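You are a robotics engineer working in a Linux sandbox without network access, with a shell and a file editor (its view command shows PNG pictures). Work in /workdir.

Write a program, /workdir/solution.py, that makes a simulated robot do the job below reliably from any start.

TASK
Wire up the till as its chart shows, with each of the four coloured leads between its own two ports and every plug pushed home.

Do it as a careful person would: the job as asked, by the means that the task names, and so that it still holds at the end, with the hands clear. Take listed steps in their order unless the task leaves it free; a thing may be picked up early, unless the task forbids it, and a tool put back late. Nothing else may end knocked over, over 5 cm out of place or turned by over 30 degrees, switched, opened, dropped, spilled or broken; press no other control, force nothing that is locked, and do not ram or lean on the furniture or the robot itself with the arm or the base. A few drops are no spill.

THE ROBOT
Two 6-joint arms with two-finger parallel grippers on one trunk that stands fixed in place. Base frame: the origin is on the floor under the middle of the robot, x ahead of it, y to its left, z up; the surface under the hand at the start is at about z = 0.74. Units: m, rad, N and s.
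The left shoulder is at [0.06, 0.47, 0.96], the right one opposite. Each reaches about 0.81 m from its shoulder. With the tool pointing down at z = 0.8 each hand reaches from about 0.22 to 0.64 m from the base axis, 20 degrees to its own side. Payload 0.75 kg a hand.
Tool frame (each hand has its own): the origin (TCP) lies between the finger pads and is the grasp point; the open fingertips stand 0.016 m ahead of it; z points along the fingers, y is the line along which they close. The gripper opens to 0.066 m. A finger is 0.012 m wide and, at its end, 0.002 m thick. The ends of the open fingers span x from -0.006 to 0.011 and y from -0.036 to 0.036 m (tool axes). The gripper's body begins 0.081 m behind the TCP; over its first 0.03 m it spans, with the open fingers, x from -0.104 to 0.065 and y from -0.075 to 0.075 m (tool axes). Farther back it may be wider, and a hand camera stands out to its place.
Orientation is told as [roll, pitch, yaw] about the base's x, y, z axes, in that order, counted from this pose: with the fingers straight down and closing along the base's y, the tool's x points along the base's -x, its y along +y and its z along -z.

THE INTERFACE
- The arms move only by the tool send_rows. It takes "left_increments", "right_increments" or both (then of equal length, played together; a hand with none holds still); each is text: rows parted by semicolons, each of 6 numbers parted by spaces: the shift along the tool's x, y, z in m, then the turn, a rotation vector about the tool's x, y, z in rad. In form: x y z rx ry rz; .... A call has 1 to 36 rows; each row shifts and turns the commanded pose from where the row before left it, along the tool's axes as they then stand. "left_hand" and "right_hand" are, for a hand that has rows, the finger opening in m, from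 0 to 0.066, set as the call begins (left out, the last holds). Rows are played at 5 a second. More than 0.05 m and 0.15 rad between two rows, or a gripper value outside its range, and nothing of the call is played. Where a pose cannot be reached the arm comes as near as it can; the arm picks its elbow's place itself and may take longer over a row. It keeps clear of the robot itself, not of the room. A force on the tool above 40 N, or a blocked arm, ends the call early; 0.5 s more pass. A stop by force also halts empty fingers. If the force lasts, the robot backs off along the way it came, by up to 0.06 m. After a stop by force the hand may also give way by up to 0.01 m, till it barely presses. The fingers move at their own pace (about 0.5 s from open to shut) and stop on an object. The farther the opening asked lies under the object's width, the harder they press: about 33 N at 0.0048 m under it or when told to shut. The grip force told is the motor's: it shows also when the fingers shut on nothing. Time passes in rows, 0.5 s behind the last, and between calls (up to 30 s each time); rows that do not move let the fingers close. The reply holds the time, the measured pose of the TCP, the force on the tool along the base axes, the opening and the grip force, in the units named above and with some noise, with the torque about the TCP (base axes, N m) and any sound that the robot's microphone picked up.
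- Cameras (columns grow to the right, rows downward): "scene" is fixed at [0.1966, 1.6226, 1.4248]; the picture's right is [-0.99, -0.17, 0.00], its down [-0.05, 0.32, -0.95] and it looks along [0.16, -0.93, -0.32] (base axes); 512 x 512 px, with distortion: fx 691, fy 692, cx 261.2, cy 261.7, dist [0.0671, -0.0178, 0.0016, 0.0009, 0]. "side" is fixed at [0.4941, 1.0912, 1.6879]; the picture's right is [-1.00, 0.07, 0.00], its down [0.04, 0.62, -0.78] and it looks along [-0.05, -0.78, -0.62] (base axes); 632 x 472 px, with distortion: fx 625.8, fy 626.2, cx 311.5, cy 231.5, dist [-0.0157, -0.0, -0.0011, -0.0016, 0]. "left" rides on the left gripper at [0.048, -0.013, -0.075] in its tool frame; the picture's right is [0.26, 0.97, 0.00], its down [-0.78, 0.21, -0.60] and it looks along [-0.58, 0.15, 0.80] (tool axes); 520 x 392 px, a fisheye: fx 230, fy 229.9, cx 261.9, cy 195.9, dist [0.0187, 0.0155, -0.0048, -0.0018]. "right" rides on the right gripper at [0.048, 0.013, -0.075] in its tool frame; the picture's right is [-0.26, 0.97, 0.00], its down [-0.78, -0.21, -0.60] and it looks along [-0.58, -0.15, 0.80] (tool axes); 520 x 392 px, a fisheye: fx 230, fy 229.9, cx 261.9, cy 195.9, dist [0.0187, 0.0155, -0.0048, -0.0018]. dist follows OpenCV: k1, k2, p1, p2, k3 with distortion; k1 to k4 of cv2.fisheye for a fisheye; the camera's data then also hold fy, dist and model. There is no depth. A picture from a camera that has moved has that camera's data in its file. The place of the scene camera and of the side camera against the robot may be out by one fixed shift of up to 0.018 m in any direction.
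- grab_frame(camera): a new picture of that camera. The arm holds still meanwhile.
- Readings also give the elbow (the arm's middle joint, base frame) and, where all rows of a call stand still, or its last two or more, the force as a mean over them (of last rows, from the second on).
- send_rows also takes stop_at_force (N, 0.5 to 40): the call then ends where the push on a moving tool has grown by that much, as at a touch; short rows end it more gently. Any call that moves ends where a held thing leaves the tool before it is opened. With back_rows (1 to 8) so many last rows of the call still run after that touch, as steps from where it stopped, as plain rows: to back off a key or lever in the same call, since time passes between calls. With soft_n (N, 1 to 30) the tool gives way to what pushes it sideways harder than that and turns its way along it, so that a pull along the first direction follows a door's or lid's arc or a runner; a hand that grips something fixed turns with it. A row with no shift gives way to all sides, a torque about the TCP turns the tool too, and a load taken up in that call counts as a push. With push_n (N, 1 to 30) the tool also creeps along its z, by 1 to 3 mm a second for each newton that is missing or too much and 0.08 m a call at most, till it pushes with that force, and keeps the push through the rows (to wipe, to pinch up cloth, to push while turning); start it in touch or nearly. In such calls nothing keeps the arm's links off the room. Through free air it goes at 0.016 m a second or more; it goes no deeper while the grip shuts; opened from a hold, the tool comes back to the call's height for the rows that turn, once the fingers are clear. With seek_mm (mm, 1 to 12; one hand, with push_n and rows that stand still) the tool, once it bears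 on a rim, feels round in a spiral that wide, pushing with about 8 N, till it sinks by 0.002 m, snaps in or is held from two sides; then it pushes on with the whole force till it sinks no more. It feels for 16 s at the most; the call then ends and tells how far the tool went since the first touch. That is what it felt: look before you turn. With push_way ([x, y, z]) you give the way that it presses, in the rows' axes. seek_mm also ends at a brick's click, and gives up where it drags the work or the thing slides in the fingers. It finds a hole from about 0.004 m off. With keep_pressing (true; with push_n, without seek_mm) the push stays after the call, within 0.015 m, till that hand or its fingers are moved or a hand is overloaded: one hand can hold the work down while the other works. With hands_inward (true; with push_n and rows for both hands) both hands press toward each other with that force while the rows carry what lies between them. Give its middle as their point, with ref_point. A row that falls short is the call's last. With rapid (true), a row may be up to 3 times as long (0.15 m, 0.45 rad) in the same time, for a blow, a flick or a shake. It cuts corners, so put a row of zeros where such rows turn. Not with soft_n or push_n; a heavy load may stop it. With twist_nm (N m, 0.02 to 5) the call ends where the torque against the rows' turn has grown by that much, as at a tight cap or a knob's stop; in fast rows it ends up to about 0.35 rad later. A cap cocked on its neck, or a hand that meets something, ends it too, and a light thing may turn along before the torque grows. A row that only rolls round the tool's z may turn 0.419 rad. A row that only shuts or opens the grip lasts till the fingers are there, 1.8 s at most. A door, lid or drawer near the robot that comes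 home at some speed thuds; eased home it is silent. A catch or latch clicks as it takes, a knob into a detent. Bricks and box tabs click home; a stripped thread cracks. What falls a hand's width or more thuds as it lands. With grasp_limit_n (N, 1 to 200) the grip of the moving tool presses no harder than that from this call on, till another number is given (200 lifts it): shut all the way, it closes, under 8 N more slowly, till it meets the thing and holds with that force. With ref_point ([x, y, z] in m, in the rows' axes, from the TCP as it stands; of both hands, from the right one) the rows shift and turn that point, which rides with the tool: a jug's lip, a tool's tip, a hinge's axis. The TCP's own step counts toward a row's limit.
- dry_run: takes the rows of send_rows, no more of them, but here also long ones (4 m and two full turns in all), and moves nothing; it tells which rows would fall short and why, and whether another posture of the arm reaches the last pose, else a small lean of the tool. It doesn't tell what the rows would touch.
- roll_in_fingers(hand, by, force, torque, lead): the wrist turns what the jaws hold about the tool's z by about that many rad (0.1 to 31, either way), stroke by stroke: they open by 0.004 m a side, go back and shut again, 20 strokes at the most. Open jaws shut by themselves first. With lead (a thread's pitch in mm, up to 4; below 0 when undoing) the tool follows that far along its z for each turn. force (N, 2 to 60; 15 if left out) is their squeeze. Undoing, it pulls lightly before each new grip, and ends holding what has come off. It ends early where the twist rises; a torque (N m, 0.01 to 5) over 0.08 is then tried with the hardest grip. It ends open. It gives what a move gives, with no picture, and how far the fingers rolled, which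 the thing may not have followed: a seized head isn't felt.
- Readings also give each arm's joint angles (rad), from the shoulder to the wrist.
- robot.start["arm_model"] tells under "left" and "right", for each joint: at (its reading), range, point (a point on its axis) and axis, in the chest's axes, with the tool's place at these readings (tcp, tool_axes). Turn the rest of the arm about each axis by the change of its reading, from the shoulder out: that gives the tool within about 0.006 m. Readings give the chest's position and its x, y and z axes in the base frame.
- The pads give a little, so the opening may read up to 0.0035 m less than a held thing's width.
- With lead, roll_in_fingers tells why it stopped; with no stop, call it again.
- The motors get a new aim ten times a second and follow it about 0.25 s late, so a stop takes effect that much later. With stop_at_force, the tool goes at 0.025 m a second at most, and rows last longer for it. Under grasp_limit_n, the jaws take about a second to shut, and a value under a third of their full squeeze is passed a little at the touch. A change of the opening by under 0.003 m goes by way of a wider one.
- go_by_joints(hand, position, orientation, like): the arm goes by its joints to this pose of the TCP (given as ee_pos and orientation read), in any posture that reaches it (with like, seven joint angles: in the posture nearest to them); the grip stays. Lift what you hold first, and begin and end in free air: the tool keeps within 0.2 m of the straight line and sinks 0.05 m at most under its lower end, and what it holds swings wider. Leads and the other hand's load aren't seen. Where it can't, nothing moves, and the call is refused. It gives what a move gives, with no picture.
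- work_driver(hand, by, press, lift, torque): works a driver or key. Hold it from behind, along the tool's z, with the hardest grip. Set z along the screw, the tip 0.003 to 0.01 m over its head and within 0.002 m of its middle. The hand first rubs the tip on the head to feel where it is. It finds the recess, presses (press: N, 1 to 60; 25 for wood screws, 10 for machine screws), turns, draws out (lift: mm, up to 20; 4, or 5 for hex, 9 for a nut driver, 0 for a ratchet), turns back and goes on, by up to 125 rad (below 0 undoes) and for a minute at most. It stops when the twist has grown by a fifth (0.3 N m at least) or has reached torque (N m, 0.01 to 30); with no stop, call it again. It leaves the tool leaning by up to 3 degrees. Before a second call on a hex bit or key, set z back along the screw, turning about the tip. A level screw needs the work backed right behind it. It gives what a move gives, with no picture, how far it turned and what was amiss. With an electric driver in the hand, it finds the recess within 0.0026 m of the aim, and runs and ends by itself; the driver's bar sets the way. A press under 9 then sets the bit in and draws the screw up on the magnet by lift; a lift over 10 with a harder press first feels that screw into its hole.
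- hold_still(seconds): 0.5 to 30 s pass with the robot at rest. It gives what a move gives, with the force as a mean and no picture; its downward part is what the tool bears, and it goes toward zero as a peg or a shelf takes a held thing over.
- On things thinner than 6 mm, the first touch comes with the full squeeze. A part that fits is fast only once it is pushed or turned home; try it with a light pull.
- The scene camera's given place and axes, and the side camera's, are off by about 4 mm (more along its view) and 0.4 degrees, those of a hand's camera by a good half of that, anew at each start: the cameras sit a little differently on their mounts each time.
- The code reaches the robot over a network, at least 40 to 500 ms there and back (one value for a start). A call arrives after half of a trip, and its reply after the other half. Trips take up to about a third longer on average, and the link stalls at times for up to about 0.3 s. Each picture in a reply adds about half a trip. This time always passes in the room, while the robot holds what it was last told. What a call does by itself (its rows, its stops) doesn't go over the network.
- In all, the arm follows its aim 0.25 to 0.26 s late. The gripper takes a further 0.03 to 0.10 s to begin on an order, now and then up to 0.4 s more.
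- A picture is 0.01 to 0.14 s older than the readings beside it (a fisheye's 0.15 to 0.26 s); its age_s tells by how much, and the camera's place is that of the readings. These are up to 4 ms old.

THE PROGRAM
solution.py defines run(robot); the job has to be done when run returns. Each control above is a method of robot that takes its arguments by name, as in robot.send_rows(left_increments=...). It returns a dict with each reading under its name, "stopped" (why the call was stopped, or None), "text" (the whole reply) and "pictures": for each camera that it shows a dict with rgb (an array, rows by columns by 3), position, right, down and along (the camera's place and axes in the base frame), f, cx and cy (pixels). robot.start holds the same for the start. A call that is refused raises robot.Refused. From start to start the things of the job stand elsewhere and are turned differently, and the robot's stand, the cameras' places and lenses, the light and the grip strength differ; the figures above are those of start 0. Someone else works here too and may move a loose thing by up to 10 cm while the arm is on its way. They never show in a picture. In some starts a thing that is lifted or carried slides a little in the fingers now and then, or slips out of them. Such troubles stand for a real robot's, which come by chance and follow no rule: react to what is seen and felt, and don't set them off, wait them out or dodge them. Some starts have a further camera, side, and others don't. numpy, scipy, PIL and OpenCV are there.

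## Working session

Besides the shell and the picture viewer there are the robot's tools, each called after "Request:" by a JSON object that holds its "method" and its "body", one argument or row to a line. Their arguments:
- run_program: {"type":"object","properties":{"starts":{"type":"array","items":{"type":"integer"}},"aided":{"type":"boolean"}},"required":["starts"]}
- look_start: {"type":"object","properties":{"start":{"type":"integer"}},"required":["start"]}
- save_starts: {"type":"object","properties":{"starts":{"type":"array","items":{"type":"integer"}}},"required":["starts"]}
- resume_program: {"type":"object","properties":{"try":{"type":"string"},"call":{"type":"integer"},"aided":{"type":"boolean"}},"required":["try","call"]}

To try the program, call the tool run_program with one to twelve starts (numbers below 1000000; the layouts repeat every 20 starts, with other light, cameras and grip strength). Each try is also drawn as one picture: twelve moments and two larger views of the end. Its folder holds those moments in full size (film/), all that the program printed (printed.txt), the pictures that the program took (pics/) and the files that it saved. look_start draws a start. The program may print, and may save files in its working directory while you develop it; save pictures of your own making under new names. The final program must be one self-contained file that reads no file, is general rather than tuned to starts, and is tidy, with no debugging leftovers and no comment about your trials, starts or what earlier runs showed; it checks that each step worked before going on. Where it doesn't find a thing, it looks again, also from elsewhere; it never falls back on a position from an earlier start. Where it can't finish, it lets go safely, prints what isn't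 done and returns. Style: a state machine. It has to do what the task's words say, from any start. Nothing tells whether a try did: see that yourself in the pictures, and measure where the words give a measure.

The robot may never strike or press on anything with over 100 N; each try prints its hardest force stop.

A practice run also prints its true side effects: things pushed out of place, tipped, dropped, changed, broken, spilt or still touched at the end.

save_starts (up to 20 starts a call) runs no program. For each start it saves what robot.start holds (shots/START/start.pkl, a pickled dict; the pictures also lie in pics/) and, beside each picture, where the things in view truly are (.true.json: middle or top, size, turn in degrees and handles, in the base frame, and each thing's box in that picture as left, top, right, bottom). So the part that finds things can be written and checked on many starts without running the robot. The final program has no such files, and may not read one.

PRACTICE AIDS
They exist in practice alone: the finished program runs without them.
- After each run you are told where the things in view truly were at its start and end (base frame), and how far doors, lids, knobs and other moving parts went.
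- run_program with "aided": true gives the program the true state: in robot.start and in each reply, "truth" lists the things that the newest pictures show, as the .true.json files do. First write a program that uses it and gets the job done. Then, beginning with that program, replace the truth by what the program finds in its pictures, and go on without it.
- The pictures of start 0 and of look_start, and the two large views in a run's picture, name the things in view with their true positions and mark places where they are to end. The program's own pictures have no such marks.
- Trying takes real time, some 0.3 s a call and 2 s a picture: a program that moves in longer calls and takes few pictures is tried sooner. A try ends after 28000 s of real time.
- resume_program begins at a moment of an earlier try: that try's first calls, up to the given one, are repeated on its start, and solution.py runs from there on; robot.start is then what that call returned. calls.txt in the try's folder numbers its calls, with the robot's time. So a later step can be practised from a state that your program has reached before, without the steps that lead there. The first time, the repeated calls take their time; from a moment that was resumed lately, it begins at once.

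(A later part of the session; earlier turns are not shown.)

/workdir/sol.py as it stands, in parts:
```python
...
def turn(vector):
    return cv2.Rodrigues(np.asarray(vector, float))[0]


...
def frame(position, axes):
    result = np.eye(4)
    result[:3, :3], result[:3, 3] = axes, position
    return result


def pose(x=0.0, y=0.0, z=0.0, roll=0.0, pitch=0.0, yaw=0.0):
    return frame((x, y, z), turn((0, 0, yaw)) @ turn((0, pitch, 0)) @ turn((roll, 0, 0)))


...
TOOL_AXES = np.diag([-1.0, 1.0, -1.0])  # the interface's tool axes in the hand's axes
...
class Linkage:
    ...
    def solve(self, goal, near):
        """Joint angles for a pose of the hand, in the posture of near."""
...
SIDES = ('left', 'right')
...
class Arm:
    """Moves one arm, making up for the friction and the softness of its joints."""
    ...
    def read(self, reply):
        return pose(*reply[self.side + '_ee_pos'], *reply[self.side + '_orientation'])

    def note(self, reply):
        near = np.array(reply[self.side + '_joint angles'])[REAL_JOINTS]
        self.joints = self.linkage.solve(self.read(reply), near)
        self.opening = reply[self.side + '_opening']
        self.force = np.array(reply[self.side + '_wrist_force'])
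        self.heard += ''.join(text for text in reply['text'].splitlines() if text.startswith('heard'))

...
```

View /workdir/runs/010_start6/film.png

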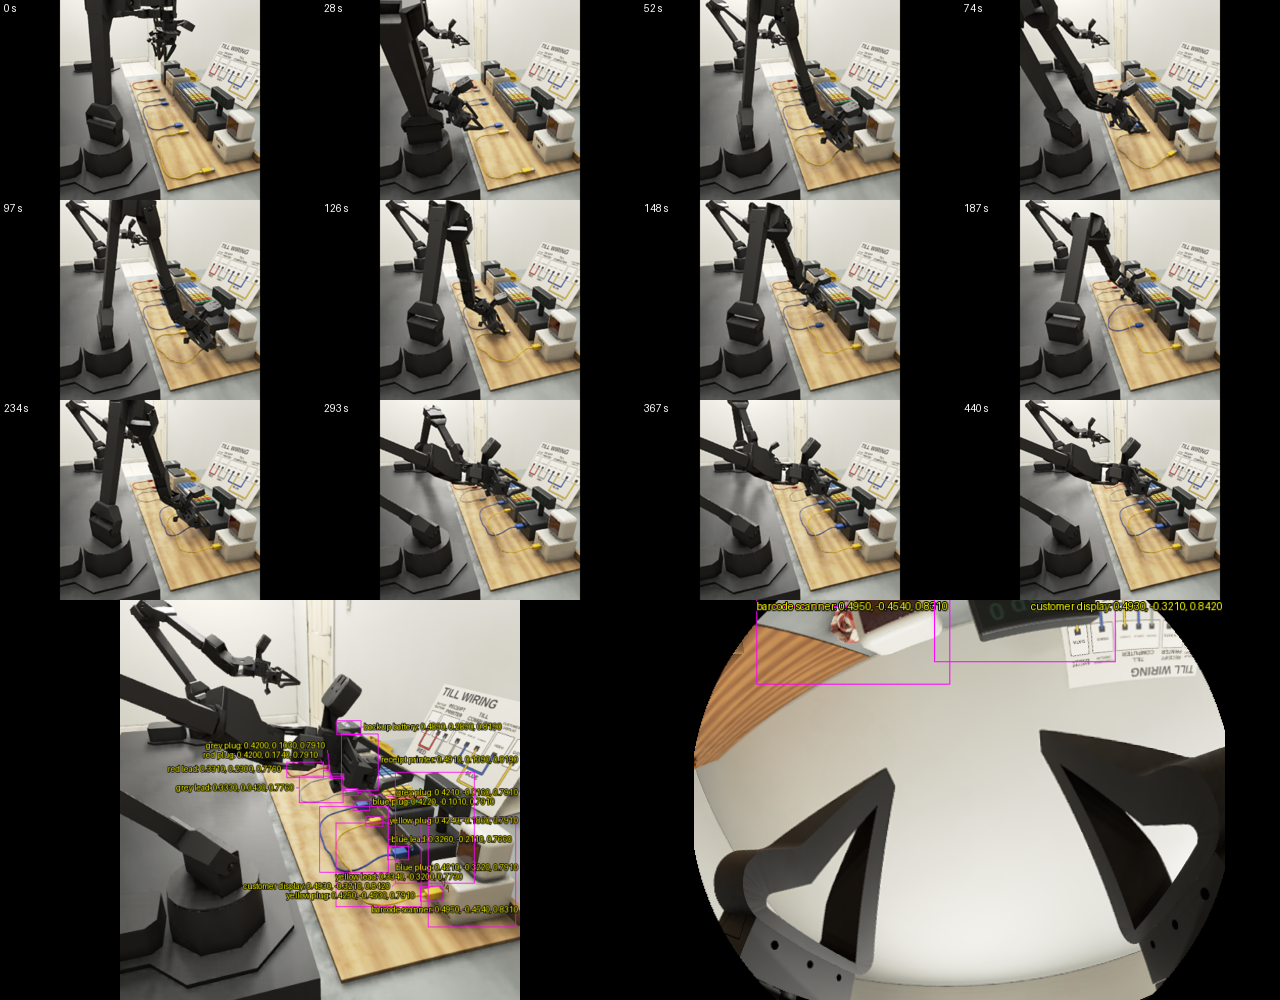

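```bash
cd /workdir; wc runs/010_start6/trace.txt; cut -c1-190 runs/010_start6/trace.txt | head -150
```

```text
  593 10194 52251 runs/010_start6/trace.txt
  0   0.0 == find_kit
  0   0.0 == unfold_arms
  2  10.3 == next_port
  2  10.3 == find_port None yellow DATA
  3  12.8    move off [ 0.5 -0.8  1.3  0.3 -0.3  0.1]  F [ 1.3  0.1  5.2] op 0.0662 
   spot DATA 0.93 strain 0.9 letters 4 [ 0.1  0.3  0.1  0.6  0.   0.1  0.   0.1]
  4  12.8    spot True [ 428.8 -444.6  -14.7]
  4  12.8    letters [0, 0, 0, 5, 4] jump [-0.4  4.3 -0.1]
  4  12.8 == find_plug
   lying [(0.85, [-0.06, -0.06, -0.052]), (0.5, [-0.045, 0.179, 0.838]), (0.85, [-0.061, -0.06, -0.052])]
  5  17.2    move off [-1.3  0.7 -0.7  0.4  0.  -0.1]  F [ 1.3 -6.7  0.2] op 0.0662 
   spot DATA 0.90 strain 1.8 letters 4 [ 0.2  0.2  0.   0.1  0.2  0.2  0.   0.4]
  6  17.2    spot True [ 428.6 -448.6    9. ]
  6  17.2    letters [0, 0, 0, 5, 4] jump [-1.2  0.7  0.1]
   lying [(0.86, [-0.059, 0.162, 0.052]), (0.85, [-0.059, 0.161, 0.052]), (0.86, [-0.061, -0.06, -0.052]), (0.86, [-0.061, -0.06, -0.052])]
  6  17.2    see_plug 0.8485999703407288 tip [-46.8 -61.4 -35. ] [ 0.   0.  -3.4] TRUE [-47.5 -60.  -35. ] [ 0.  0.] 
  6  17.2 == reach_for_plug
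reach_for_plug: a pose is out of reach
  7  20.1 == recover right yellow DATA
recover: a pose is out of reach
  9  22.6 == next_port
  9  22.6 == find_port right yellow DATA
 10  24.7    move off [ 1.1  6.1  6.4  1.4 -0.4  0. ]  F [-3.5 -3.4  0.9] op 0.0659 
   spot DATA 0.92 strain 0.7 letters 4 [ 0.2  0.2  0.1  0.1  0.1  0.3  0.3  0. ]
 11  24.7    spot True [ 429.4 -448.2   10.7]
 11  24.7    letters [0, 0, 0, 5, 4] jump [-0.5 -0.1  0.2]
 11  24.7 == find_plug
 11  24.7    see_in_port [0.0, -0.0] tip [ 13.   0.   0.] [ 0.  0.  0.] TRUE [-47.5 -60.  -35. ] [ 0.  0.] 
   lying [(0.53, [-0.063, 0.183, 1.361]), (0.85, [-0.061, -0.06, -0.052]), (0.85, [-0.06, -0.06, -0.052])]
 12  27.9    move off [-0.1  4.   4.9  0.6 -0.3 -0.1]  F [ 1.7 -5.6  1.2] op 0.0659 
   spot DATA 0.93 strain 0.5 letters 4 [ 0.4  0.   0.   0.2  0.2  0.3  0.2  0.2]
 13  27.9    spot True [ 429.2 -448.1   10.3]
 13  27.9    letters [0, 0, 0, 5, 4] jump [ 0.1 -0.1 -0.1]
   lying [(0.85, [-0.059, 0.162, 0.052]), (0.85, [-0.058, 0.161, 0.052]), (0.86, [-0.061, -0.06, -0.052]), (0.86, [-0.061, -0.06, -0.052])]
 13  27.9    see_plug 0.8237000107765198 tip [-45.9 -61.7 -35. ] [-0.   0.1 -2.8] TRUE [-47.5 -60.  -35. ] [ 0.  0.] 
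 13  27.9 == reach_for_plug
 14  32.2    move off [-3.2  7.4  0.6  1.5  0.4  0. ]  F [-4.2  2.   4.5] op 0.04 
 15  32.2    letters [0, 0, 0, 0, 0] jump [ 0.  0.  0.]
 15  32.2    see_plug 0.8295000195503235 tip [-45.5 -61.5 -35. ] [ 0.2 -0.  -0.5] TRUE [-47.5 -60.  -35. ] [ 0.  0.] own [  4.   -7.2 -26.4  -1.2  -0.6   2.3]
 16  34.0    move off [-2.   6.2 -0.   1.3  0.7 -0.3]  F [-3.3  2.3  5. ] op 0.04 
 17  34.0    letters [0, 0, 0, 0, 1] jump [-0.7  0.7 -0.3]
 17  34.0    see_plug 0.8152999877929688 tip [-46.1 -60.2 -35. ] [ 0.3 -0.1 -0.1] TRUE [-47.5 -60.  -35. ] [ 0.  0.] own [  3.   -6.2 -23.8  -1.1  -1.    0.4]
 18  35.7    move off [-0.1  4.7  0.7  0.8  0.4 -0.1]  F [-1.9  1.9  2.5] op 0.04 
 19  35.7    letters [0, 0, 0, 0, 0] jump [ 0.  0.  0.]
 19  35.7    see_plug 0.8273000121116638 tip [-46.  -60.3 -35. ] [ 0.4 -0.2 -0.3] TRUE [-47.5 -60.  -35. ] [ 0.  0.] own [  1.   -5.5 -24.9  -0.8  -0.6  -0.2]
 19  35.7 == grip
 20  37.5    move off [-0.5  3.3  2.3  0.9  0.2 -0.4]  F [-3.7 -0.1  6.2] op 0.04 
 21  37.5    letters [0, 0, 0, 0, 1] jump [ 0.2 -0.2  0.2]
 21  37.5    see_plug 0.7358999848365784 tip [-46.  -60.1 -35. ] [ 0.3 -0.1 -0.2] TRUE [-47.5 -60.  -35. ] [ 0.  0.] own [ 1.4 -3.1 -1.6 -1.2  0.2  0.5]
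 22  39.1    move off [-0.   2.6  2.2  0.6 -0.2 -0.3]  F [-3.5 -0.3  5.8] op 0.04 
 23  39.1    letters [0, 0, 0, 0, 1] jump [-0.2  0.1 -0.1]
 23  39.1    see_plug 0.7369999885559082 tip [-46.  -60.1 -35. ] [ 0.3 -0.1 -0.1] TRUE [-47.5 -60.  -35. ] [ 0.  0.] own [ 1.  -2.9 -1.4 -0.6  0.3  0.2]
 24  40.6    move off [ 0.7  2.7  2.2  0.6 -0.4 -0.3]  F [-3.   0.3  4.1] op 0.04 
 25  40.6    letters [0, 0, 0, 0, 1] jump [-0.2 -0.  -0.1]
 25  40.6    see_plug 0.7039999961853027 tip [-46.2 -59.9 -35. ] [ 0.2 -0.   0.1] TRUE [-47.5 -60.  -35. ] [ 0.  0.] own [-0.1 -2.7 -1.7 -0.7  0.5  0.5]
 26  42.8 == carry
 27  44.3    move off [ 4.7  4.2 10.6  0.5 -1.7  0.1] tip [-40.9 -53.2  16.5] [ 0.5 -1.7  0.1] TRUE [-41.6 -53.1  14.6] [ 3.  2.] F [ 4.2 -1.9 -6.6] op 0.0148 
 28  44.3    letters [0, 0, 0, 5, 7] jump [ 2.2  0.3  0.1]
   steady 0.71 slid 0.71 [ 0.1 -0.   0.  -0.5 -3.6  0.1]
 28  44.3    follow_held 0.7145000100135803 tip [-39.3 -53.4  17.5] [ 0.1 -1.6  0.3] TRUE [-41.6 -53.1  14.6] [ 3.  2.] own [-0.8 -0.4 -0.6 -0.4  0.3  0.2]
 29  47.2    move off [ 1.5  0.7  2.4  0.3 -0.1  0.1] tip [-10.5   0.8   3.4] [ 0.3 -0.1  0.1] TRUE [-13.5   0.5   2.1] [ 2.  1.] F [-4.9 -1.9  4.5] op 0.0148 
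 30  47.2    letters [0, 0, 0, 5, 5] jump [-0.  -0.6  0.5]
   steady 0.76 slid 0.74 [ 0.2 -0.  -0.   0.1 -5.7  0.3]
 30  47.2    follow_held 0.7559000253677368 tip [-11.2   0.3   3.5] [ 0.3 -0.5  0.4] TRUE [-13.5   0.5   2.1] [ 2.  1.] own [-0.6 -0.4 -0.5 -0.5  0.1  0.3]
 30  47.2 == line_up
 31  49.4    move off [ 1.3  4.1  4.1  0.6 -0.5  0.1] tip [-3.5  4.3  4.3] [ 0.6 -0.5  0.1] TRUE [-6.5  4.5  2.1] [ 2.  1.] F [-5.1 -1.6  2.8] op 0.0148 
 32  49.4    letters [0, 0, 0, 5, 6] jump [-0.1 -0.  -0.7]
   steady 0.78 slid 0.78 [ 0.2 -0.  -0.2  0.1 -3.9  0.5]
 32  49.4    follow_held 0.7768999934196472 tip [-4.2  4.2  3.1] [ 0.8 -0.6  0.3] TRUE [-6.5  4.5  2.1] [ 2.  1.] own [-0.4 -0.4 -0.5 -0.4 -0.1  0.3]
 33  51.7    move off [ 1.   0.7  2.3  0.4 -0.3 -0.3] tip [-1.9  0.6  2.5] [ 0.4 -0.3 -0.3] TRUE [-4.5  1.5  1.5] [ 1.  1.] F [-5.  -1.   4.3] op 0.0148 
 34  52.7    move off [ 1.7  1.1  3.1  0.4 -0.5 -0.4] tip [-0.2  0.9  3.4] [ 0.4 -0.5 -0.4] TRUE [-3.5  1.5  2.1] [ 2.  1.] F [-4.6 -1.2  1.8] op 0.0148 
 35  53.8    move off [ 1.5  1.4  3.2  0.4 -0.5 -0.4] tip [ 0.1  1.3  3.5] [ 0.4 -0.5 -0.4] TRUE [-2.5  2.5  2.1] [ 2.  1.] F [-5.5  0.6  0.2] op 0.0148 
 35  53.8 == enter
 36  55.4    press [ 2.  0.  0.  9.] tip [ 3.4  1.6  3.9] [ 0.4 -0.3 -0.1] TRUE [ 0.5  2.5  3.5] [ 1.  1.] F [-14.8  -0.3   3.2] 
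 37  55.4    letters [0, 0, 0, 5, 6] jump [-0.3 -0.2  0.1]
   steady 0.79 slid 0.80 [ 0.1 -0.  -0.1  0.2 -7.7  0.4]
 37  55.4    follow_held 0.7912999987602234 tip [ 2.7  1.7  3.4] [ 0.5 -0.4  0. ] TRUE [ 0.5  2.5  2.5] [ 1.  1.] own [-0.2 -0.4 -0.6 -0.3 -0.3  0.3]
 38  57.6    press [ 1.  0.  0.  3.] tip [ 3.4  2.2  2.4] [ 0.4 -0.2 -0.4] TRUE [ 0.5  3.5  1.5] [ 1.  1.] F [-5.3 -2.1  3.2] 
 39  59.2    press [ 2.  -2.2 -2.4 11. ] tip [ 3.8  1.1  1.8] [ 0.6 -0.2  0.2] TRUE [ 0.5  1.5  0.5] [ 1.  1.] F [-13.3   1.    0.5] 
 39  59.2 == push_home
 40  60.9    press [ 13.    1.1   1.8  14. ] tip [ 6.3  1.2 -1.3] [ 0.3  1.5 -0.3] TRUE [ 0.5  2.  -1. ] [ 0.  0.] F [-30.5  -2.8   4.3] 
 41  62.0    press [13.   1.2 -1.3 18. ] tip [ 8.9  0.9 -1.8] [ 0.5  1.1 -0.4] TRUE [ 0.5  2.  -1. ] [ 0.  0.] F [-30.1  -2.6   8.3] 
 42  63.0    press [13.   0.9 -1.8 21. ] tip [ 9.8  1.3 -2.1] [ 0.5  1.1 -0.2] TRUE [ 0.5  2.  -2.5] [ 1.  0.] F [-29.2  -1.8   5. ] 
 43  64.1    press [13.   1.3 -2.1 24. ] tip [10.9  1.5 -1.6] [ 0.7  0.9 -0.5] TRUE [ 0.5  2.  -2.5] [ 1.  0.] F [-28.9  -5.1   3.5] 
 43  64.1 == let_go
 46  68.5    move off [ 4.4  3.1  9.7  0.6 -1.4  0.2]  F [ 6.5  0.4 -6. ] op 0.0397 
 47  68.5    letters [0, 0, 0, 0, 5] jump [-5.3  0.7 -0.7]
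 47  68.5    see_in_port [0.0285, 0.007] tip [ 6.  0.  0.] [ 0.  0. -0.] TRUE [ -3.3  17.5 -35. ] [  0.  21.] 
   seat 0.03 gap 7.0 
let_go: the plug is not home
 47  68.5 == recover right yellow DATA
 49  72.3    move off [ 1.4  1.4  9.   0.3 -1.6 -0.1]  F [ 6.3  1.6  0.6] op 0.0397 
 49  72.3 == next_port
 49  72.3 == find_port right yellow DATA
 50  74.0    move off [ 0.9  3.2  5.5  0.2 -0.5  0. ]  F [ 2.4  1.   3.7] op 0.0661 
   spot DATA 0.98 strain 1.0 letters 4 [ 1.2  0.3  0.3  0.1  0.5  0.   1.   0.5]
 51  74.0    spot True [ 429.8 -447.3   14.4]
 51  74.0    letters [0, 0, 0, 5, 4] jump [-1.7 -0.3  0.2]
 51  74.0 == find_plug
 51  74.0    see_in_port [0.0032, 0.008] tip [ 5.  0.  0.] [ 0.  0.  0.] TRUE [ -3.3  17.5 -35. ] [  0.  21.] 
   lying [(0.56, [-0.061, 0.159, 0.0]), (0.9, [-0.013, 0.012, 0.314]), (0.9, [-0.013, 0.012, 0.314]), (0.35, [-0.078, -0.011, 0.314])]
 51  74.0    see_plug 0.9050999879837036 tip [ -0.9  17.3 -35. ] [  0.    0.   19.7] TRUE [ -3.3  17.5 -35. ] [  0.  21.] 
 51  74.0 == reach_for_plug
 52  78.3    move off [ 1.2  3.   5.1  1.3 -0.5 -0.8]  F [-6.3  0.4  3.1] op 0.0401 
 53  78.3    letters [0, 0, 0, 0, 9] jump [-0.1 -3.3 -2.5]
 53  78.3    see_plug 0.8751000165939331 tip [ -2.   17.8 -35. ] [-0.2 -0.1 20. ] TRUE [ -3.3  17.5 -35. ] [  0.  21.] own [ -1.8   0.9 -27.5  -1.4   0.5   1.8]
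 53  78.3 == grip
 54  80.3    move off [ 0.9  5.3  4.3  1.1 -0.3 -0.1]  F [-4.9 -1.1  5.8] op 0.0401 
 55  80.3    letters [0, 0, 0, 0, 4] jump [-0.4 -0.  -0.1]
 55  80.3    see_plug 0.8328999876976013 tip [ -1.7  18.2 -35. ] [-0.2 -0.1 20.5] TRUE [ -3.3  17.5 -35. ] [  0.  21.] own [-1.4 -5.3 -3.9 -0.9  0.9  0.5]
 56  82.1    move off [ 1.3  3.   3.1  1.  -0.5 -0.3]  F [-3.7  0.9  3.5] op 0.0401 
 57  82.1    letters [0, 0, 0, 0, 5] jump [ 0.1  0.  -0.1]
 57  82.1    see_plug 0.8123999834060669 tip [ -1.7  18.2 -35. ] [-0.1 -0.1 20.6] TRUE [ -3.3  17.5 -35. ] [  0.  21.] own [-2.  -2.5 -2.8 -0.8  0.9  0.2]
 58  83.8    move off [ 1.2  3.   2.5  0.9 -0.1 -0.3]  F [-5.4  0.5  2.2] op 0.0401 
 59  83.8    letters [0, 0, 0, 0, 5] jump [-0.   0.1 -0.1]
 59  83.8    see_plug 0.8051000237464905 tip [ -1.6  18.3 -35. ] [-0.1 -0.2 20.7] TRUE [ -3.3  17.5 -35. ] [  0.  21.] own [-1.5 -2.7 -1.8 -0.7  0.5  0.1]
 60  86.1 == carry
 61  88.9    move off [-0.5  3.9  7.   0.5 -0.4  0.3] tip [-18.3  25.8  12.2] [ 0.4 -0.4  0.3] TRUE [-17.5  26.9  13.5] [ 1.  2.] F [ 6.1  2.8 -4.6] op 0.015 
 62  88.9    letters [0, 0, 0, 12, 5] jump [ 0.4  1.4  0.4]
   steady 0.78 slid 0.79 [ 0.9 -0.1 -1.4 -2.2  4.   8.5]
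 62  88.9    follow_held 0.7784000039100647 tip [-17.3  26.9  13.4] [ 0.8  0.   0.3] TRUE [-17.5  26.9  13.5] [ 1.  2.] own [-2.5 -0.3 -1.7  0.2  1.3 -0.2]
 63  91.7    move off [ 1.4  1.5  4.4  0.8 -0.6 -0.4] tip [-10.4   1.4   5.7] [ 0.8 -0.6 -0.4] TRUE [-11.5   1.5   4.5] [ 1.  1.] F [-5.4  0.6  4.6] op 0.015 
 64  91.7    letters [0, 0, 0, 5, 5] jump [-0.1 -0.1  0.3]
   steady 0.77 slid 0.77 [ 0.3 -0.  -0.4 -1.  -3.   1.2]
 64  91.7    follow_held 0.7652000188827515 tip [-10.5   1.3   5.3] [ 0.8 -0.4 -0.4] TRUE [-11.5   1.5   4.5] [ 1.  1.] own [-2.  -0.3 -1.8  0.1  1.6 -0.2]
 64  91.7 == line_up
 65  93.9    move off [ 3.4  1.   5.8  0.8 -0.8 -0.5] tip [-1.4  0.9  6.2] [ 0.7 -0.8 -0.5] TRUE [-3.5  0.5  4.1] [ 2.  1.] F [-6.  -0.1  2.3] op 0.015 
 66  93.9    letters [0, 0, 0, 5, 7] jump [-0.  -0.2 -0.3]
   steady 0.79 slid 0.80 [ 0.3 -0.  -0.4  0.4 -6.9  0.9]
 66  93.9    follow_held 0.79339998960495 tip [-1.9  0.9  5.7] [ 0.6 -1.  -0.4] TRUE [-2.5  0.5  4.1] [ 2.  1.] own [-1.7 -0.3 -1.9 -0.1  1.3 -0.1]
 67  96.2    move off [ 2.1  1.   4.6  0.5 -0.7 -0.3] tip [-0.7  0.9  5. ] [ 0.5 -0.7 -0.3] TRUE [-2.5  0.5  4.1] [ 2.  1.] F [-5.8  0.   2.5] op 0.015 
 68  97.3    move off [ 1.5  0.4  4.6  0.5 -0.7 -0.6] tip [-0.3  0.2  5.1] [ 0.5 -0.7 -0.6] TRUE [-1.5  0.5  4.1] [ 2.  1.] F [-5.4 -1.3  3. ] op 0.015 
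 69  98.4    move off [ 1.7  1.   4.4  0.5 -0.7 -0.6] tip [ 0.4  0.8  4.9] [ 0.5 -0.7 -0.6] TRUE [-1.5  0.5  4.1] [ 2.  1.] F [-5.9 -1.1  3.3] op 0.015 
 69  98.4 == enter
 70 100.1    press [ 2.  0.  0.  9.] tip [ 2.6  1.4  3.6] [ 0.4 -0.2 -0.3] TRUE [-0.5  1.5  3.5] [ 1.  1.] F [-18.   -0.7   5. ] 
 71 100.1    letters [0, 0, 0, 5, 6] jump [ 0.1 -0.1  0.2]
   steady 0.79 slid 0.79 [ 0.2 -0.  -0.2  0.3 -4.3  0.7]
 71 100.1    follow_held 0.7875999808311462 tip [ 2.1  1.5  3.5] [ 0.5 -0.3 -0.2] TRUE [-0.5  1.5  3.5] [ 1.  1.] own [-1.5 -0.4 -1.9 -0.1  1.2 -0.2]
 72 102.2    press [ 1.  0.  0.  3.] tip [ 2.9  1.4  2.3] [ 0.5 -0.1 -0.2] TRUE [-0.5  1.5  1.5] [ 1.  1.] F [-9.3 -0.7  6.5] 
 73 103.9    press [ 2.  -1.4 -2.3 11. ] tip [ 3.3  1.2  1. ] [ 0.6 -0.1 -0.4] TRUE [ 0.5  1.5  0.5] [ 1.  1.] F [-18.6  -0.5   3.3] 
 74 103.9    letters [0, 0, 0, 5, 6] jump [-0.1  0.2  0. ]
   steady 0.79 slid 0.79 [ 0.3 -0.1 -0.4 -0.3 -4.9  1.1]
 74 103.9    follow_held 0.7857999801635742 tip [ 2.5  1.1  0.5] [ 0.7 -0.2 -0.3] TRUE [ 0.5  1.5  0.5] [ 1.  1.] own [-1.3 -0.4 -1.9 -0.1  1.1 -0.2]
 75 106.2    press [ 1.  -1.4 -2.3  3. ] tip [ 6.  -0.1  2. ] [ 0.7 -0.6 -0.7] TRUE [ 2.5 -0.5  1. ] [ 0.  1.] F [-1.6 -1.9  0.8] 
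 76 107.8    press [ 2.  -1.3 -4.3 11. ] tip [ 6.   0.7  1.1] [ 0.7 -0.5 -0.3] TRUE [ 3.5  0.5  0. ] [ 0.  1.] F [-10.   -4.4  -0.2] 
 76 107.8 == push_home
 77 109.5    press [ 13.    0.7   1.1  14. ] tip [ 13.3   0.6   1.4] [ 0.3  0.3 -0.5] TRUE [ 10.5   0.5   1.5] [-1.  1.] F [-17.7  -3.6  -2. ] 
 78 110.6    press [ 13.    0.6   1.4  18. ] tip [ 15.3   0.3   2.4] [ 0.3  0.1 -0.4] TRUE [11.5 -0.5  2.5] [-1.  1.] F [-14.5  -3.6  -1.9] heard: snap
 78 110.6 == let_go
 81 115.0    move off [ 1.5  3.5  9.2  0.5 -1.3  0.6]  F [ 5.4  0.3 -5.4] op 0.0396 heard: snap
```

```bash
cd /workdir; cat > rp.py <<'E'
import sys, importlib.util, dev, numpy as np
def load(path):
    spec=importlib.util.spec_from_file_location('solx',path); S=importlib.util.module_from_spec(spec); spec.loader.exec_module(S); S.DEBUG=1; return S
E
cat > t5.py <<'E'
# joint-level leads from the logged calls
import sys,pickle,glob
from sol import *
import dev
def series(path,start=None):
    L=pickle.load(open(path,'rb')); st=L[0][2]; out=[]
    class R: start=st
    A={h:Arm(R,h) for h in SIDES}; cmd={h:A[h].command for h in SIDES}; qc={h:A[h].joints for h in SIDES}
    for n,(name,kw,rep) in enumerate(L):
        if name not in('send_rows','go_by_joints') or isinstance(rep,str): continue
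        if name=='go_by_joints':
            h=kw['hand']; A[h].note(rep); cmd[h]=pose(*kw['position'],*kw['orientation']); qc[h]=A[h].linkage.solve(cmd[h],A[h].joints); continue
        for h in SIDES:
            if h+'_increments' not in kw: continue
            Q=[qc[h]]
            for row in kw[h+'_increments'].split(';'):
                v=np.array(row.split(),float); cmd[h]=cmd[h]@frame(TOOL_AXES@v[:3],turn(TOOL_AXES@v[3:])); Q.append(A[h].linkage.solve(cmd[h],Q[-1]))
            q0=A[h].joints; A[h].note(rep); bad=bool(rep['stopped'] or 'out of reach' in rep['text'])
            out.append(dict(n=n,h=h,Q=np.array(Q),q0=q0,q=A[h].joints,bad=bad,rep=rep,cmd=cmd[h],F=A[h].force))
            if bad: cmd[h]=A[h].read(rep)
            qc[h]=A[h].linkage.solve(cmd[h],A[h].joints)
    return out,A
if __name__=='__main__':
    o,A=series(sys.argv[1])
    for e in o[int(sys.argv[2]):int(sys.argv[3])]:
        np.set_printoptions(precision=1); print(e['n'],e['h'][0],'q',e['q'],'dq',((e['q']-e['q0'])*1000).round().astype(int),'lead',(e['Q'][-1]-e['q'])*1000,'BAD' if e['bad'] else '')
        if e['bad']: print('    ',[l for l in e['rep']['text'].splitlines() if 'reach' in l],e['Q'].min(0).round(2).tolist(),e['Q'].max(0).round(2).tolist())
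E
python3 t5.py runs/010_start6/log.pkl 0 70
```

```text
3 r q [ 0.2 -0.3  3.   0.3 -0.5 -0.2] dq [-447  302  212 -925  170  796] lead [ 15.1   3.3   2.2  38.6  -7.8 -25.4] 
5 r q [ 1.6 -0.4  3.   1.9 -1.  -0.7] dq [1373 -109   -3 1600 -533 -511] lead [-10.1  -5.  -14.3  -2.6  -2.  -19.1] 
7 r q [ 1.3 -0.4  3.1  1.6 -0.8 -0.6] dq [-293   22   61 -265  183   51] lead [-1448.4   610.7  -262.5 -1866.3   197.1   682.5] BAD
     ["right hand out of reach, approached as far as the arm can: row 2 (row 2: the arm would meet the robot's body; short by 0.029 m and 0.035 rad)"] [-0.19, -0.44, 2.79, -0.22, -1.0, -0.7] [1.54, 0.2, 3.08, 1.91, -0.59, 0.06]
8 r q [ 1.3 -0.4  3.1  1.6 -0.8 -0.6] dq [ 0  3  0 -3  0  3] lead [ 0.1 -3.  -0.4  2.7 -0.1 -3. ] 
9 r q [ 1.5 -0.6  3.   2.  -1.  -0.8] dq [ 231 -203  -15  321 -177 -198] lead [ 264.1 -140.6  -48.3  208.2 -241.9  -43.6] BAD
     ["right hand out of reach, approached as far as the arm can: row 2 (row 2: the arm would meet the robot's body; short by 0.009 m and 0.0 rad)"] [1.26, -0.75, 2.99, 1.65, -1.24, -0.87] [1.76, -0.41, 3.06, 2.17, -0.82, -0.63]
10 r q [ 0.8 -0.3  3.   1.1 -0.6 -0.5] dq [-719  273  -72 -839  356  280] lead [-19.1  30.   -0.8 -48.2 -11.8  31.4] 
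12 r q [ 1.5 -0.4  3.   1.9 -1.  -0.7] dq [ 763  -99   11  756 -397 -143] lead [ -9.7  26.1   5.4 -14.3  12.3  18.2] 
14 r q [-0.2  0.2  2.8 -0.3 -0.6  0.1] dq [-1721   637  -168 -2153   425   800] lead [-22.4  21.7 -13.3   9.4 -10.9 -39.2] 
16 r q [-0.2  0.2  2.8 -0.4 -0.6  0.1] dq [-37  16  -8 -85 -10  16] lead [-29.4  20.  -11.3  -1.7 -19.6 -40. ] 
18 r q [-0.2  0.2  2.8 -0.4 -0.6  0.1] dq [-10   4  -2 -13 -13  -5] lead [-29.8  19.4  -8.4   0.5 -22.4 -36.5] 
20 r q [-0.2  0.4  2.8 -0.3 -0.8  0.1] dq [  -7  153  -10   50 -145  -60] lead [-25.9  26.2 -12.6   3.1 -24.4 -42.5] 
22 r q [-0.2  0.4  2.8 -0.3 -0.8  0.1] dq [  2   0  -2   6   2 -14] lead [-24.5  20.2 -14.5  -1.3  -7.3 -32.8] 
24 r q [-0.2  0.4  2.8 -0.3 -0.8  0.1] dq [ 1  2 -2  2 -4  0] lead [-26.6  16.2 -15.8  -5.7   0.3 -31.1] 
26 r q [-0.2  0.4  2.8 -0.3 -0.8  0.1] dq [ 2  0 -2  2  4  0] lead [-28.2  16.2 -13.7  -7.9  -3.7 -31.3] 
27 r q [-0.2  0.1  2.8 -0.4 -0.5  0.2] dq [  22 -294   19  -88  235  122] lead [-18.2  -0.8   2.5   7.9 -13.3 -33.5] 
29 r q [ 0.1  0.2  2.7  0.1 -0.5  0. ] dq [ 320   99  -99  453   36 -160] lead [-11.1  19.   -9.5  16.3 -18.4 -29.3] 
31 r q [ 0.1  0.2  2.7  0.1 -0.5  0. ] dq [ 17  10 -24  27  12  -5] lead [-17.1  23.4 -11.1  -2.9 -14.4 -26. ] 
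33 r q [ 0.1  0.2  2.7  0.1 -0.5 -0. ] dq [ -9   4  -8   9   9 -12] lead [-15.8  17.1 -10.5  -1.6 -13.7 -24.3] 
34 r q [ 0.1  0.2  2.7  0.1 -0.5 -0. ] dq [ 3  0 -4  8  0 -4] lead [-19.   18.1  -9.5  -8.5 -13.4 -21.6] 
35 r q [ 0.1  0.2  2.7  0.1 -0.5 -0. ] dq [ 1  0 -1  2  1 -3] lead [-21.2  18.9  -9.3  -7.9 -14.  -18.3] 
36 r q [ 0.1  0.2  2.7  0.1 -0.5 -0. ] dq [ -4   0 -13 -10  17   3] lead [-19.6  18.4 -19.8  -0.1 -25.8 -22.3] 
38 r q [ 0.1  0.2  2.7  0.1 -0.5 -0. ] dq [ 10   7  -3  27  -3 -14] lead [-15.   14.7  -9.5  -8.6 -18.4 -20.5] 
39 r q [ 0.1  0.2  2.7  0.1 -0.5  0. ] dq [-18   3   0 -54  -1  30] lead [-20.2  18.5 -20.6  14.3 -32.4 -26.5] 
40 r q [ 0.1  0.2  2.6  0.1 -0.4 -0. ] dq [  9   2 -27  52  55 -40] lead [-18.4  11.1 -36.3  -9.2 -44.4 -16.8] 
41 r q [ 0.1  0.2  2.6  0.1 -0.4 -0. ] dq [ -3  10  -5 -11 -12  12] lead [-16.2  13.2 -37.2  -2.  -49.5 -16.2] 
42 r q [ 0.1  0.2  2.6  0.1 -0.4 -0. ] dq [ -2   3  -3 -10   0   6] lead [-15.7  10.4 -37.8   6.1 -53.  -20.6] 
43 r q [ 0.1  0.2  2.6  0.1 -0.4 -0. ] dq [ 2  1 -2  4 -4  2] lead [ -9.3   9.2 -40.3   1.4 -51.9 -23. ] 
44 r q [ 0.1  0.2  2.6  0.1 -0.4 -0. ] dq [ 0 -5 -1  2 10  7] lead [-11.6  -5.3  -3.1  -2.2 -20.7 -18.5] 
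45 r q [ 0.1  0.2  2.6  0.1 -0.4  0. ] dq [ 3 -2  0 -5  0  6] lead [-14.4  -3.3  -3.2   2.5 -20.4 -24.7] 
46 r q [ 0.1 -0.   2.7  0.2 -0.3 -0.1] dq [  29 -264  126   97  109  -74] lead [-13.4   1.1   9.1   0.6 -22.4 -22.5] 
48 r q [ 0.1 -0.   2.7  0.2 -0.3 -0.1] dq [ 0 -1  0  0  2  0] lead [-12.9   1.9   8.8   1.  -24.8 -22.6] 
49 r q [ 0.2 -0.4  2.8  1.2 -0.1 -1.1] dq [   35  -342    67  1042   186 -1023] lead [ -18.7    6.6    5.5 -114.2   -6.2   89.6] 
50 r q [ 0.8 -0.3  3.   1.1 -0.7 -0.5] dq [ 585   88  157 -139 -539  573] lead [-29.   36.   15.8 -68.4 -13.9  44.7] 
52 r q [-0.1  0.3  2.6 -0.7 -0.5  0.3] dq [ -852   581  -358 -1781   121   809] lead [-21.3  24.5 -14.1   5.7  -4.7 -33.9] 
54 r q [-0.1  0.4  2.6 -0.6 -0.6  0.2] dq [  13  116   -7   83  -97 -120] lead [-21.6  21.8 -14.8  -2.2  -8.2 -30.1] 
56 r q [-0.1  0.4  2.6 -0.6 -0.6  0.2] dq [-13   7  -8 -22  -1   4] lead [-19.1  14.6 -14.4   9.5   2.2 -27.7] 
58 r q [-0.1  0.4  2.6 -0.6 -0.6  0.2] dq [ 1 -2 -2 -5 10  6] lead [-21.5  15.6 -12.9  -0.8  -4.8 -34. ] 
60 r q [-0.1  0.4  2.6 -0.6 -0.6  0.2] dq [ -1   2  -3 -12  -3  -2] lead [-20.4  13.7 -10.3  10.9  -1.7 -31.9] 
61 r q [ 0.2  0.1  2.7  0.3 -0.5 -0.1] dq [ 321 -263  100  902  170 -268] lead [-21.2   2.8   6.2 -22.3 -27.1  -4.8] 
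63 r q [ 0.1  0.2  2.7  0.1 -0.5  0. ] dq [-128   54   -1 -206  -59  105] lead [-17.3  24.6 -13.7   7.8 -16.5 -25.6] 
65 r q [ 0.1  0.2  2.7  0.  -0.5  0. ] dq [ -5  15 -26  -6   4   0] lead [-16.7  26.8  -8.7   3.1 -21.2 -25.5] 
67 r q [ 0.1  0.2  2.7  0.  -0.5  0. ] dq [-1  2 -3 -4  5  1] lead [-17.5  22.7 -11.    2.6 -11.9 -22.8] 
68 r q [ 0.1  0.2  2.7  0.1 -0.5  0. ] dq [ 0  0 -2  8  1 -3] lead [-18.1  23.9 -12.7  -5.  -11.4 -21.7] 
69 r q [ 0.1  0.2  2.7  0.1 -0.5  0. ] dq [ 3  2 -3  4  1 -2] lead [-20.9  22.6 -12.3  -8.9 -10.9 -21.1] 
70 r q [ 0.1  0.2  2.6  0.  -0.5  0. ] dq [ -2   3 -13  -5  20  -2] lead [-21.4  19.1 -23.1  -6.2 -27.  -19.9] 
72 r q [ 0.1  0.2  2.6  0.  -0.5  0. ] dq [-2  6 -2 -7  1  4] lead [-18.9  16.9 -13.    0.7 -21.1 -26. ] 
73 r q [ 0.1  0.2  2.6  0.  -0.5  0. ] dq [ 0  7 -1  0 -7  4] lead [-26.3  15.3 -22.9 -11.2 -29.9 -16.4] 
75 r q [ 0.1  0.2  2.6  0.  -0.5  0. ] dq [-4  2 -5  1 -3  1] lead [-21.7  17.5  -7.2 -12.  -23.6 -17.5] 
76 r q [ 0.1  0.2  2.6  0.  -0.5  0. ] dq [ -4   4   0 -21  -3  10] lead [-12.1  17.8 -18.2  -2.3 -30.5 -27.3] 
77 r q [ 0.1  0.2  2.6  0.1 -0.5 -0. ] dq [  6   1 -34  39  48 -34] lead [-19.5   4.9 -25.7 -23.5 -29.4 -15. ] 
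78 r q [ 0.1  0.2  2.6  0.1 -0.5 -0. ] dq [-4  0 -4 -9  0  3] lead [-16.2   2.4 -26.3 -15.1 -33.8 -18.5] 
79 r q [ 0.1  0.2  2.6  0.1 -0.5 -0. ] dq [ 6 -1 -1  8  7  4] lead [-18.1  -9.9  -1.  -12.4 -18.9 -15. ] 
80 r q [ 0.1  0.2  2.6  0.  -0.4  0. ] dq [ -2  -4   0 -25   2  15] lead [-16.2  -5.6  -0.9  12.2 -20.4 -29.8] 
81 r q [ 0.1 -0.   2.7  0.1 -0.4 -0. ] dq [  23 -261  140   46   98  -33] lead [-15.9   5.8   6.3   2.7 -22.6 -28. ] 
83 r q [ 1.3  0.2  2.3  1.7 -0.9 -0.8] dq [1199  264 -458 1662 -596 -756] lead [ -3.1  12.9   4.3 -11.6   3.7  15.4] 
85 r q [ 0.9  0.3  2.5  1.4 -0.6 -0.5] dq [-421   86  212 -392  307  292] lead [-16.   20.7  14.8 -30.4   0.5  22.9] 
87 r q [ 0.9  0.4  2.5  1.2 -0.6 -0.3] dq [  -5  100  -10 -135   -9  150] lead [-10.7  26.2  -2.3 -29.1 -15.6  30.7] 
89 r q [ 0.9  0.4  2.5  1.2 -0.7 -0.3] dq [ 0  1 -1 -1 -2  2] lead [-13.4  22.   -0.9 -26.5 -11.2  24.4] 
91 r q [ 0.9  0.4  2.5  1.2 -0.6 -0.3] dq [ -3   1   4 -11   3   9] lead [-14.5  19.4  12.6 -33.8  -8.6  23.9] 
93 r q [ 0.9  0.4  2.5  1.2 -0.6 -0.3] dq [ 0  0  2 -1  0  0] lead [-14.9  20.1  12.8 -38.2  -6.7  25.3] 
94 r q [ 0.9  0.4  2.5  1.2 -0.6 -0.3] dq [ -3  -1   1 -10   3   0] lead [-12.4  20.6  11.6 -28.5  -9.4  25.5] 
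95 r q [ 0.8  0.2  2.5  1.2 -0.6 -0.5] dq [ -43 -211   63   18   71 -209] lead [-17.4  -8.1  15.4 -34.5   0.3  16.6] 
97 r q [ 1.   0.4  2.1  1.6 -0.6 -0.9] dq [ 147  230 -414  434  -62 -359] lead [ -9.9  16.    1.3 -25.    5.2  18.5] 
99 r q [ 1.   0.4  2.1  1.7 -0.6 -0.9] dq [-17   5 -23  51  17 -57] lead [-10.1  16.4   3.9 -35.4   3.4  30.3] 
101 r q [ 1.   0.4  2.1  1.7 -0.6 -1. ] dq [-5  1 -5  6  6 -6] lead [-10.1  17.2   0.3 -23.2   3.6  16.8] 
102 r q [ 1.   0.4  2.1  1.7 -0.6 -1. ] dq [-1  2 -5  4 -1 -6] lead [-11.3  15.6   2.6 -30.3   8.5  26.3] 
103 r q [ 1.   0.4  2.1  1.7 -0.6 -0.9] dq [ -2   0   4 -15   5  18] lead [-10.6  15.9  13.9 -19.6   6.9  12.7] 
104 r q [ 1.   0.4  2.1  1.7 -0.6 -1. ] dq [ -8   1  -8  19   3 -29] lead [-26.2  17.2  -7.6 -45.8  -7.6  23.1] 
106 r q [ 1.   0.5  2.1  1.7 -0.6 -1. ] dq [-5  8 -6 -4 11 -7] lead [ -9.8  11.7   0.3 -22.8  -2.5  17.6] 
107 r q [ 0.9  0.5  2.1  1.7 -0.6 -1. ] dq [-6  6 -9  0 -1  6] lead [-19.6  11.3  -1.9 -37.3  -3.   28.6] 
```

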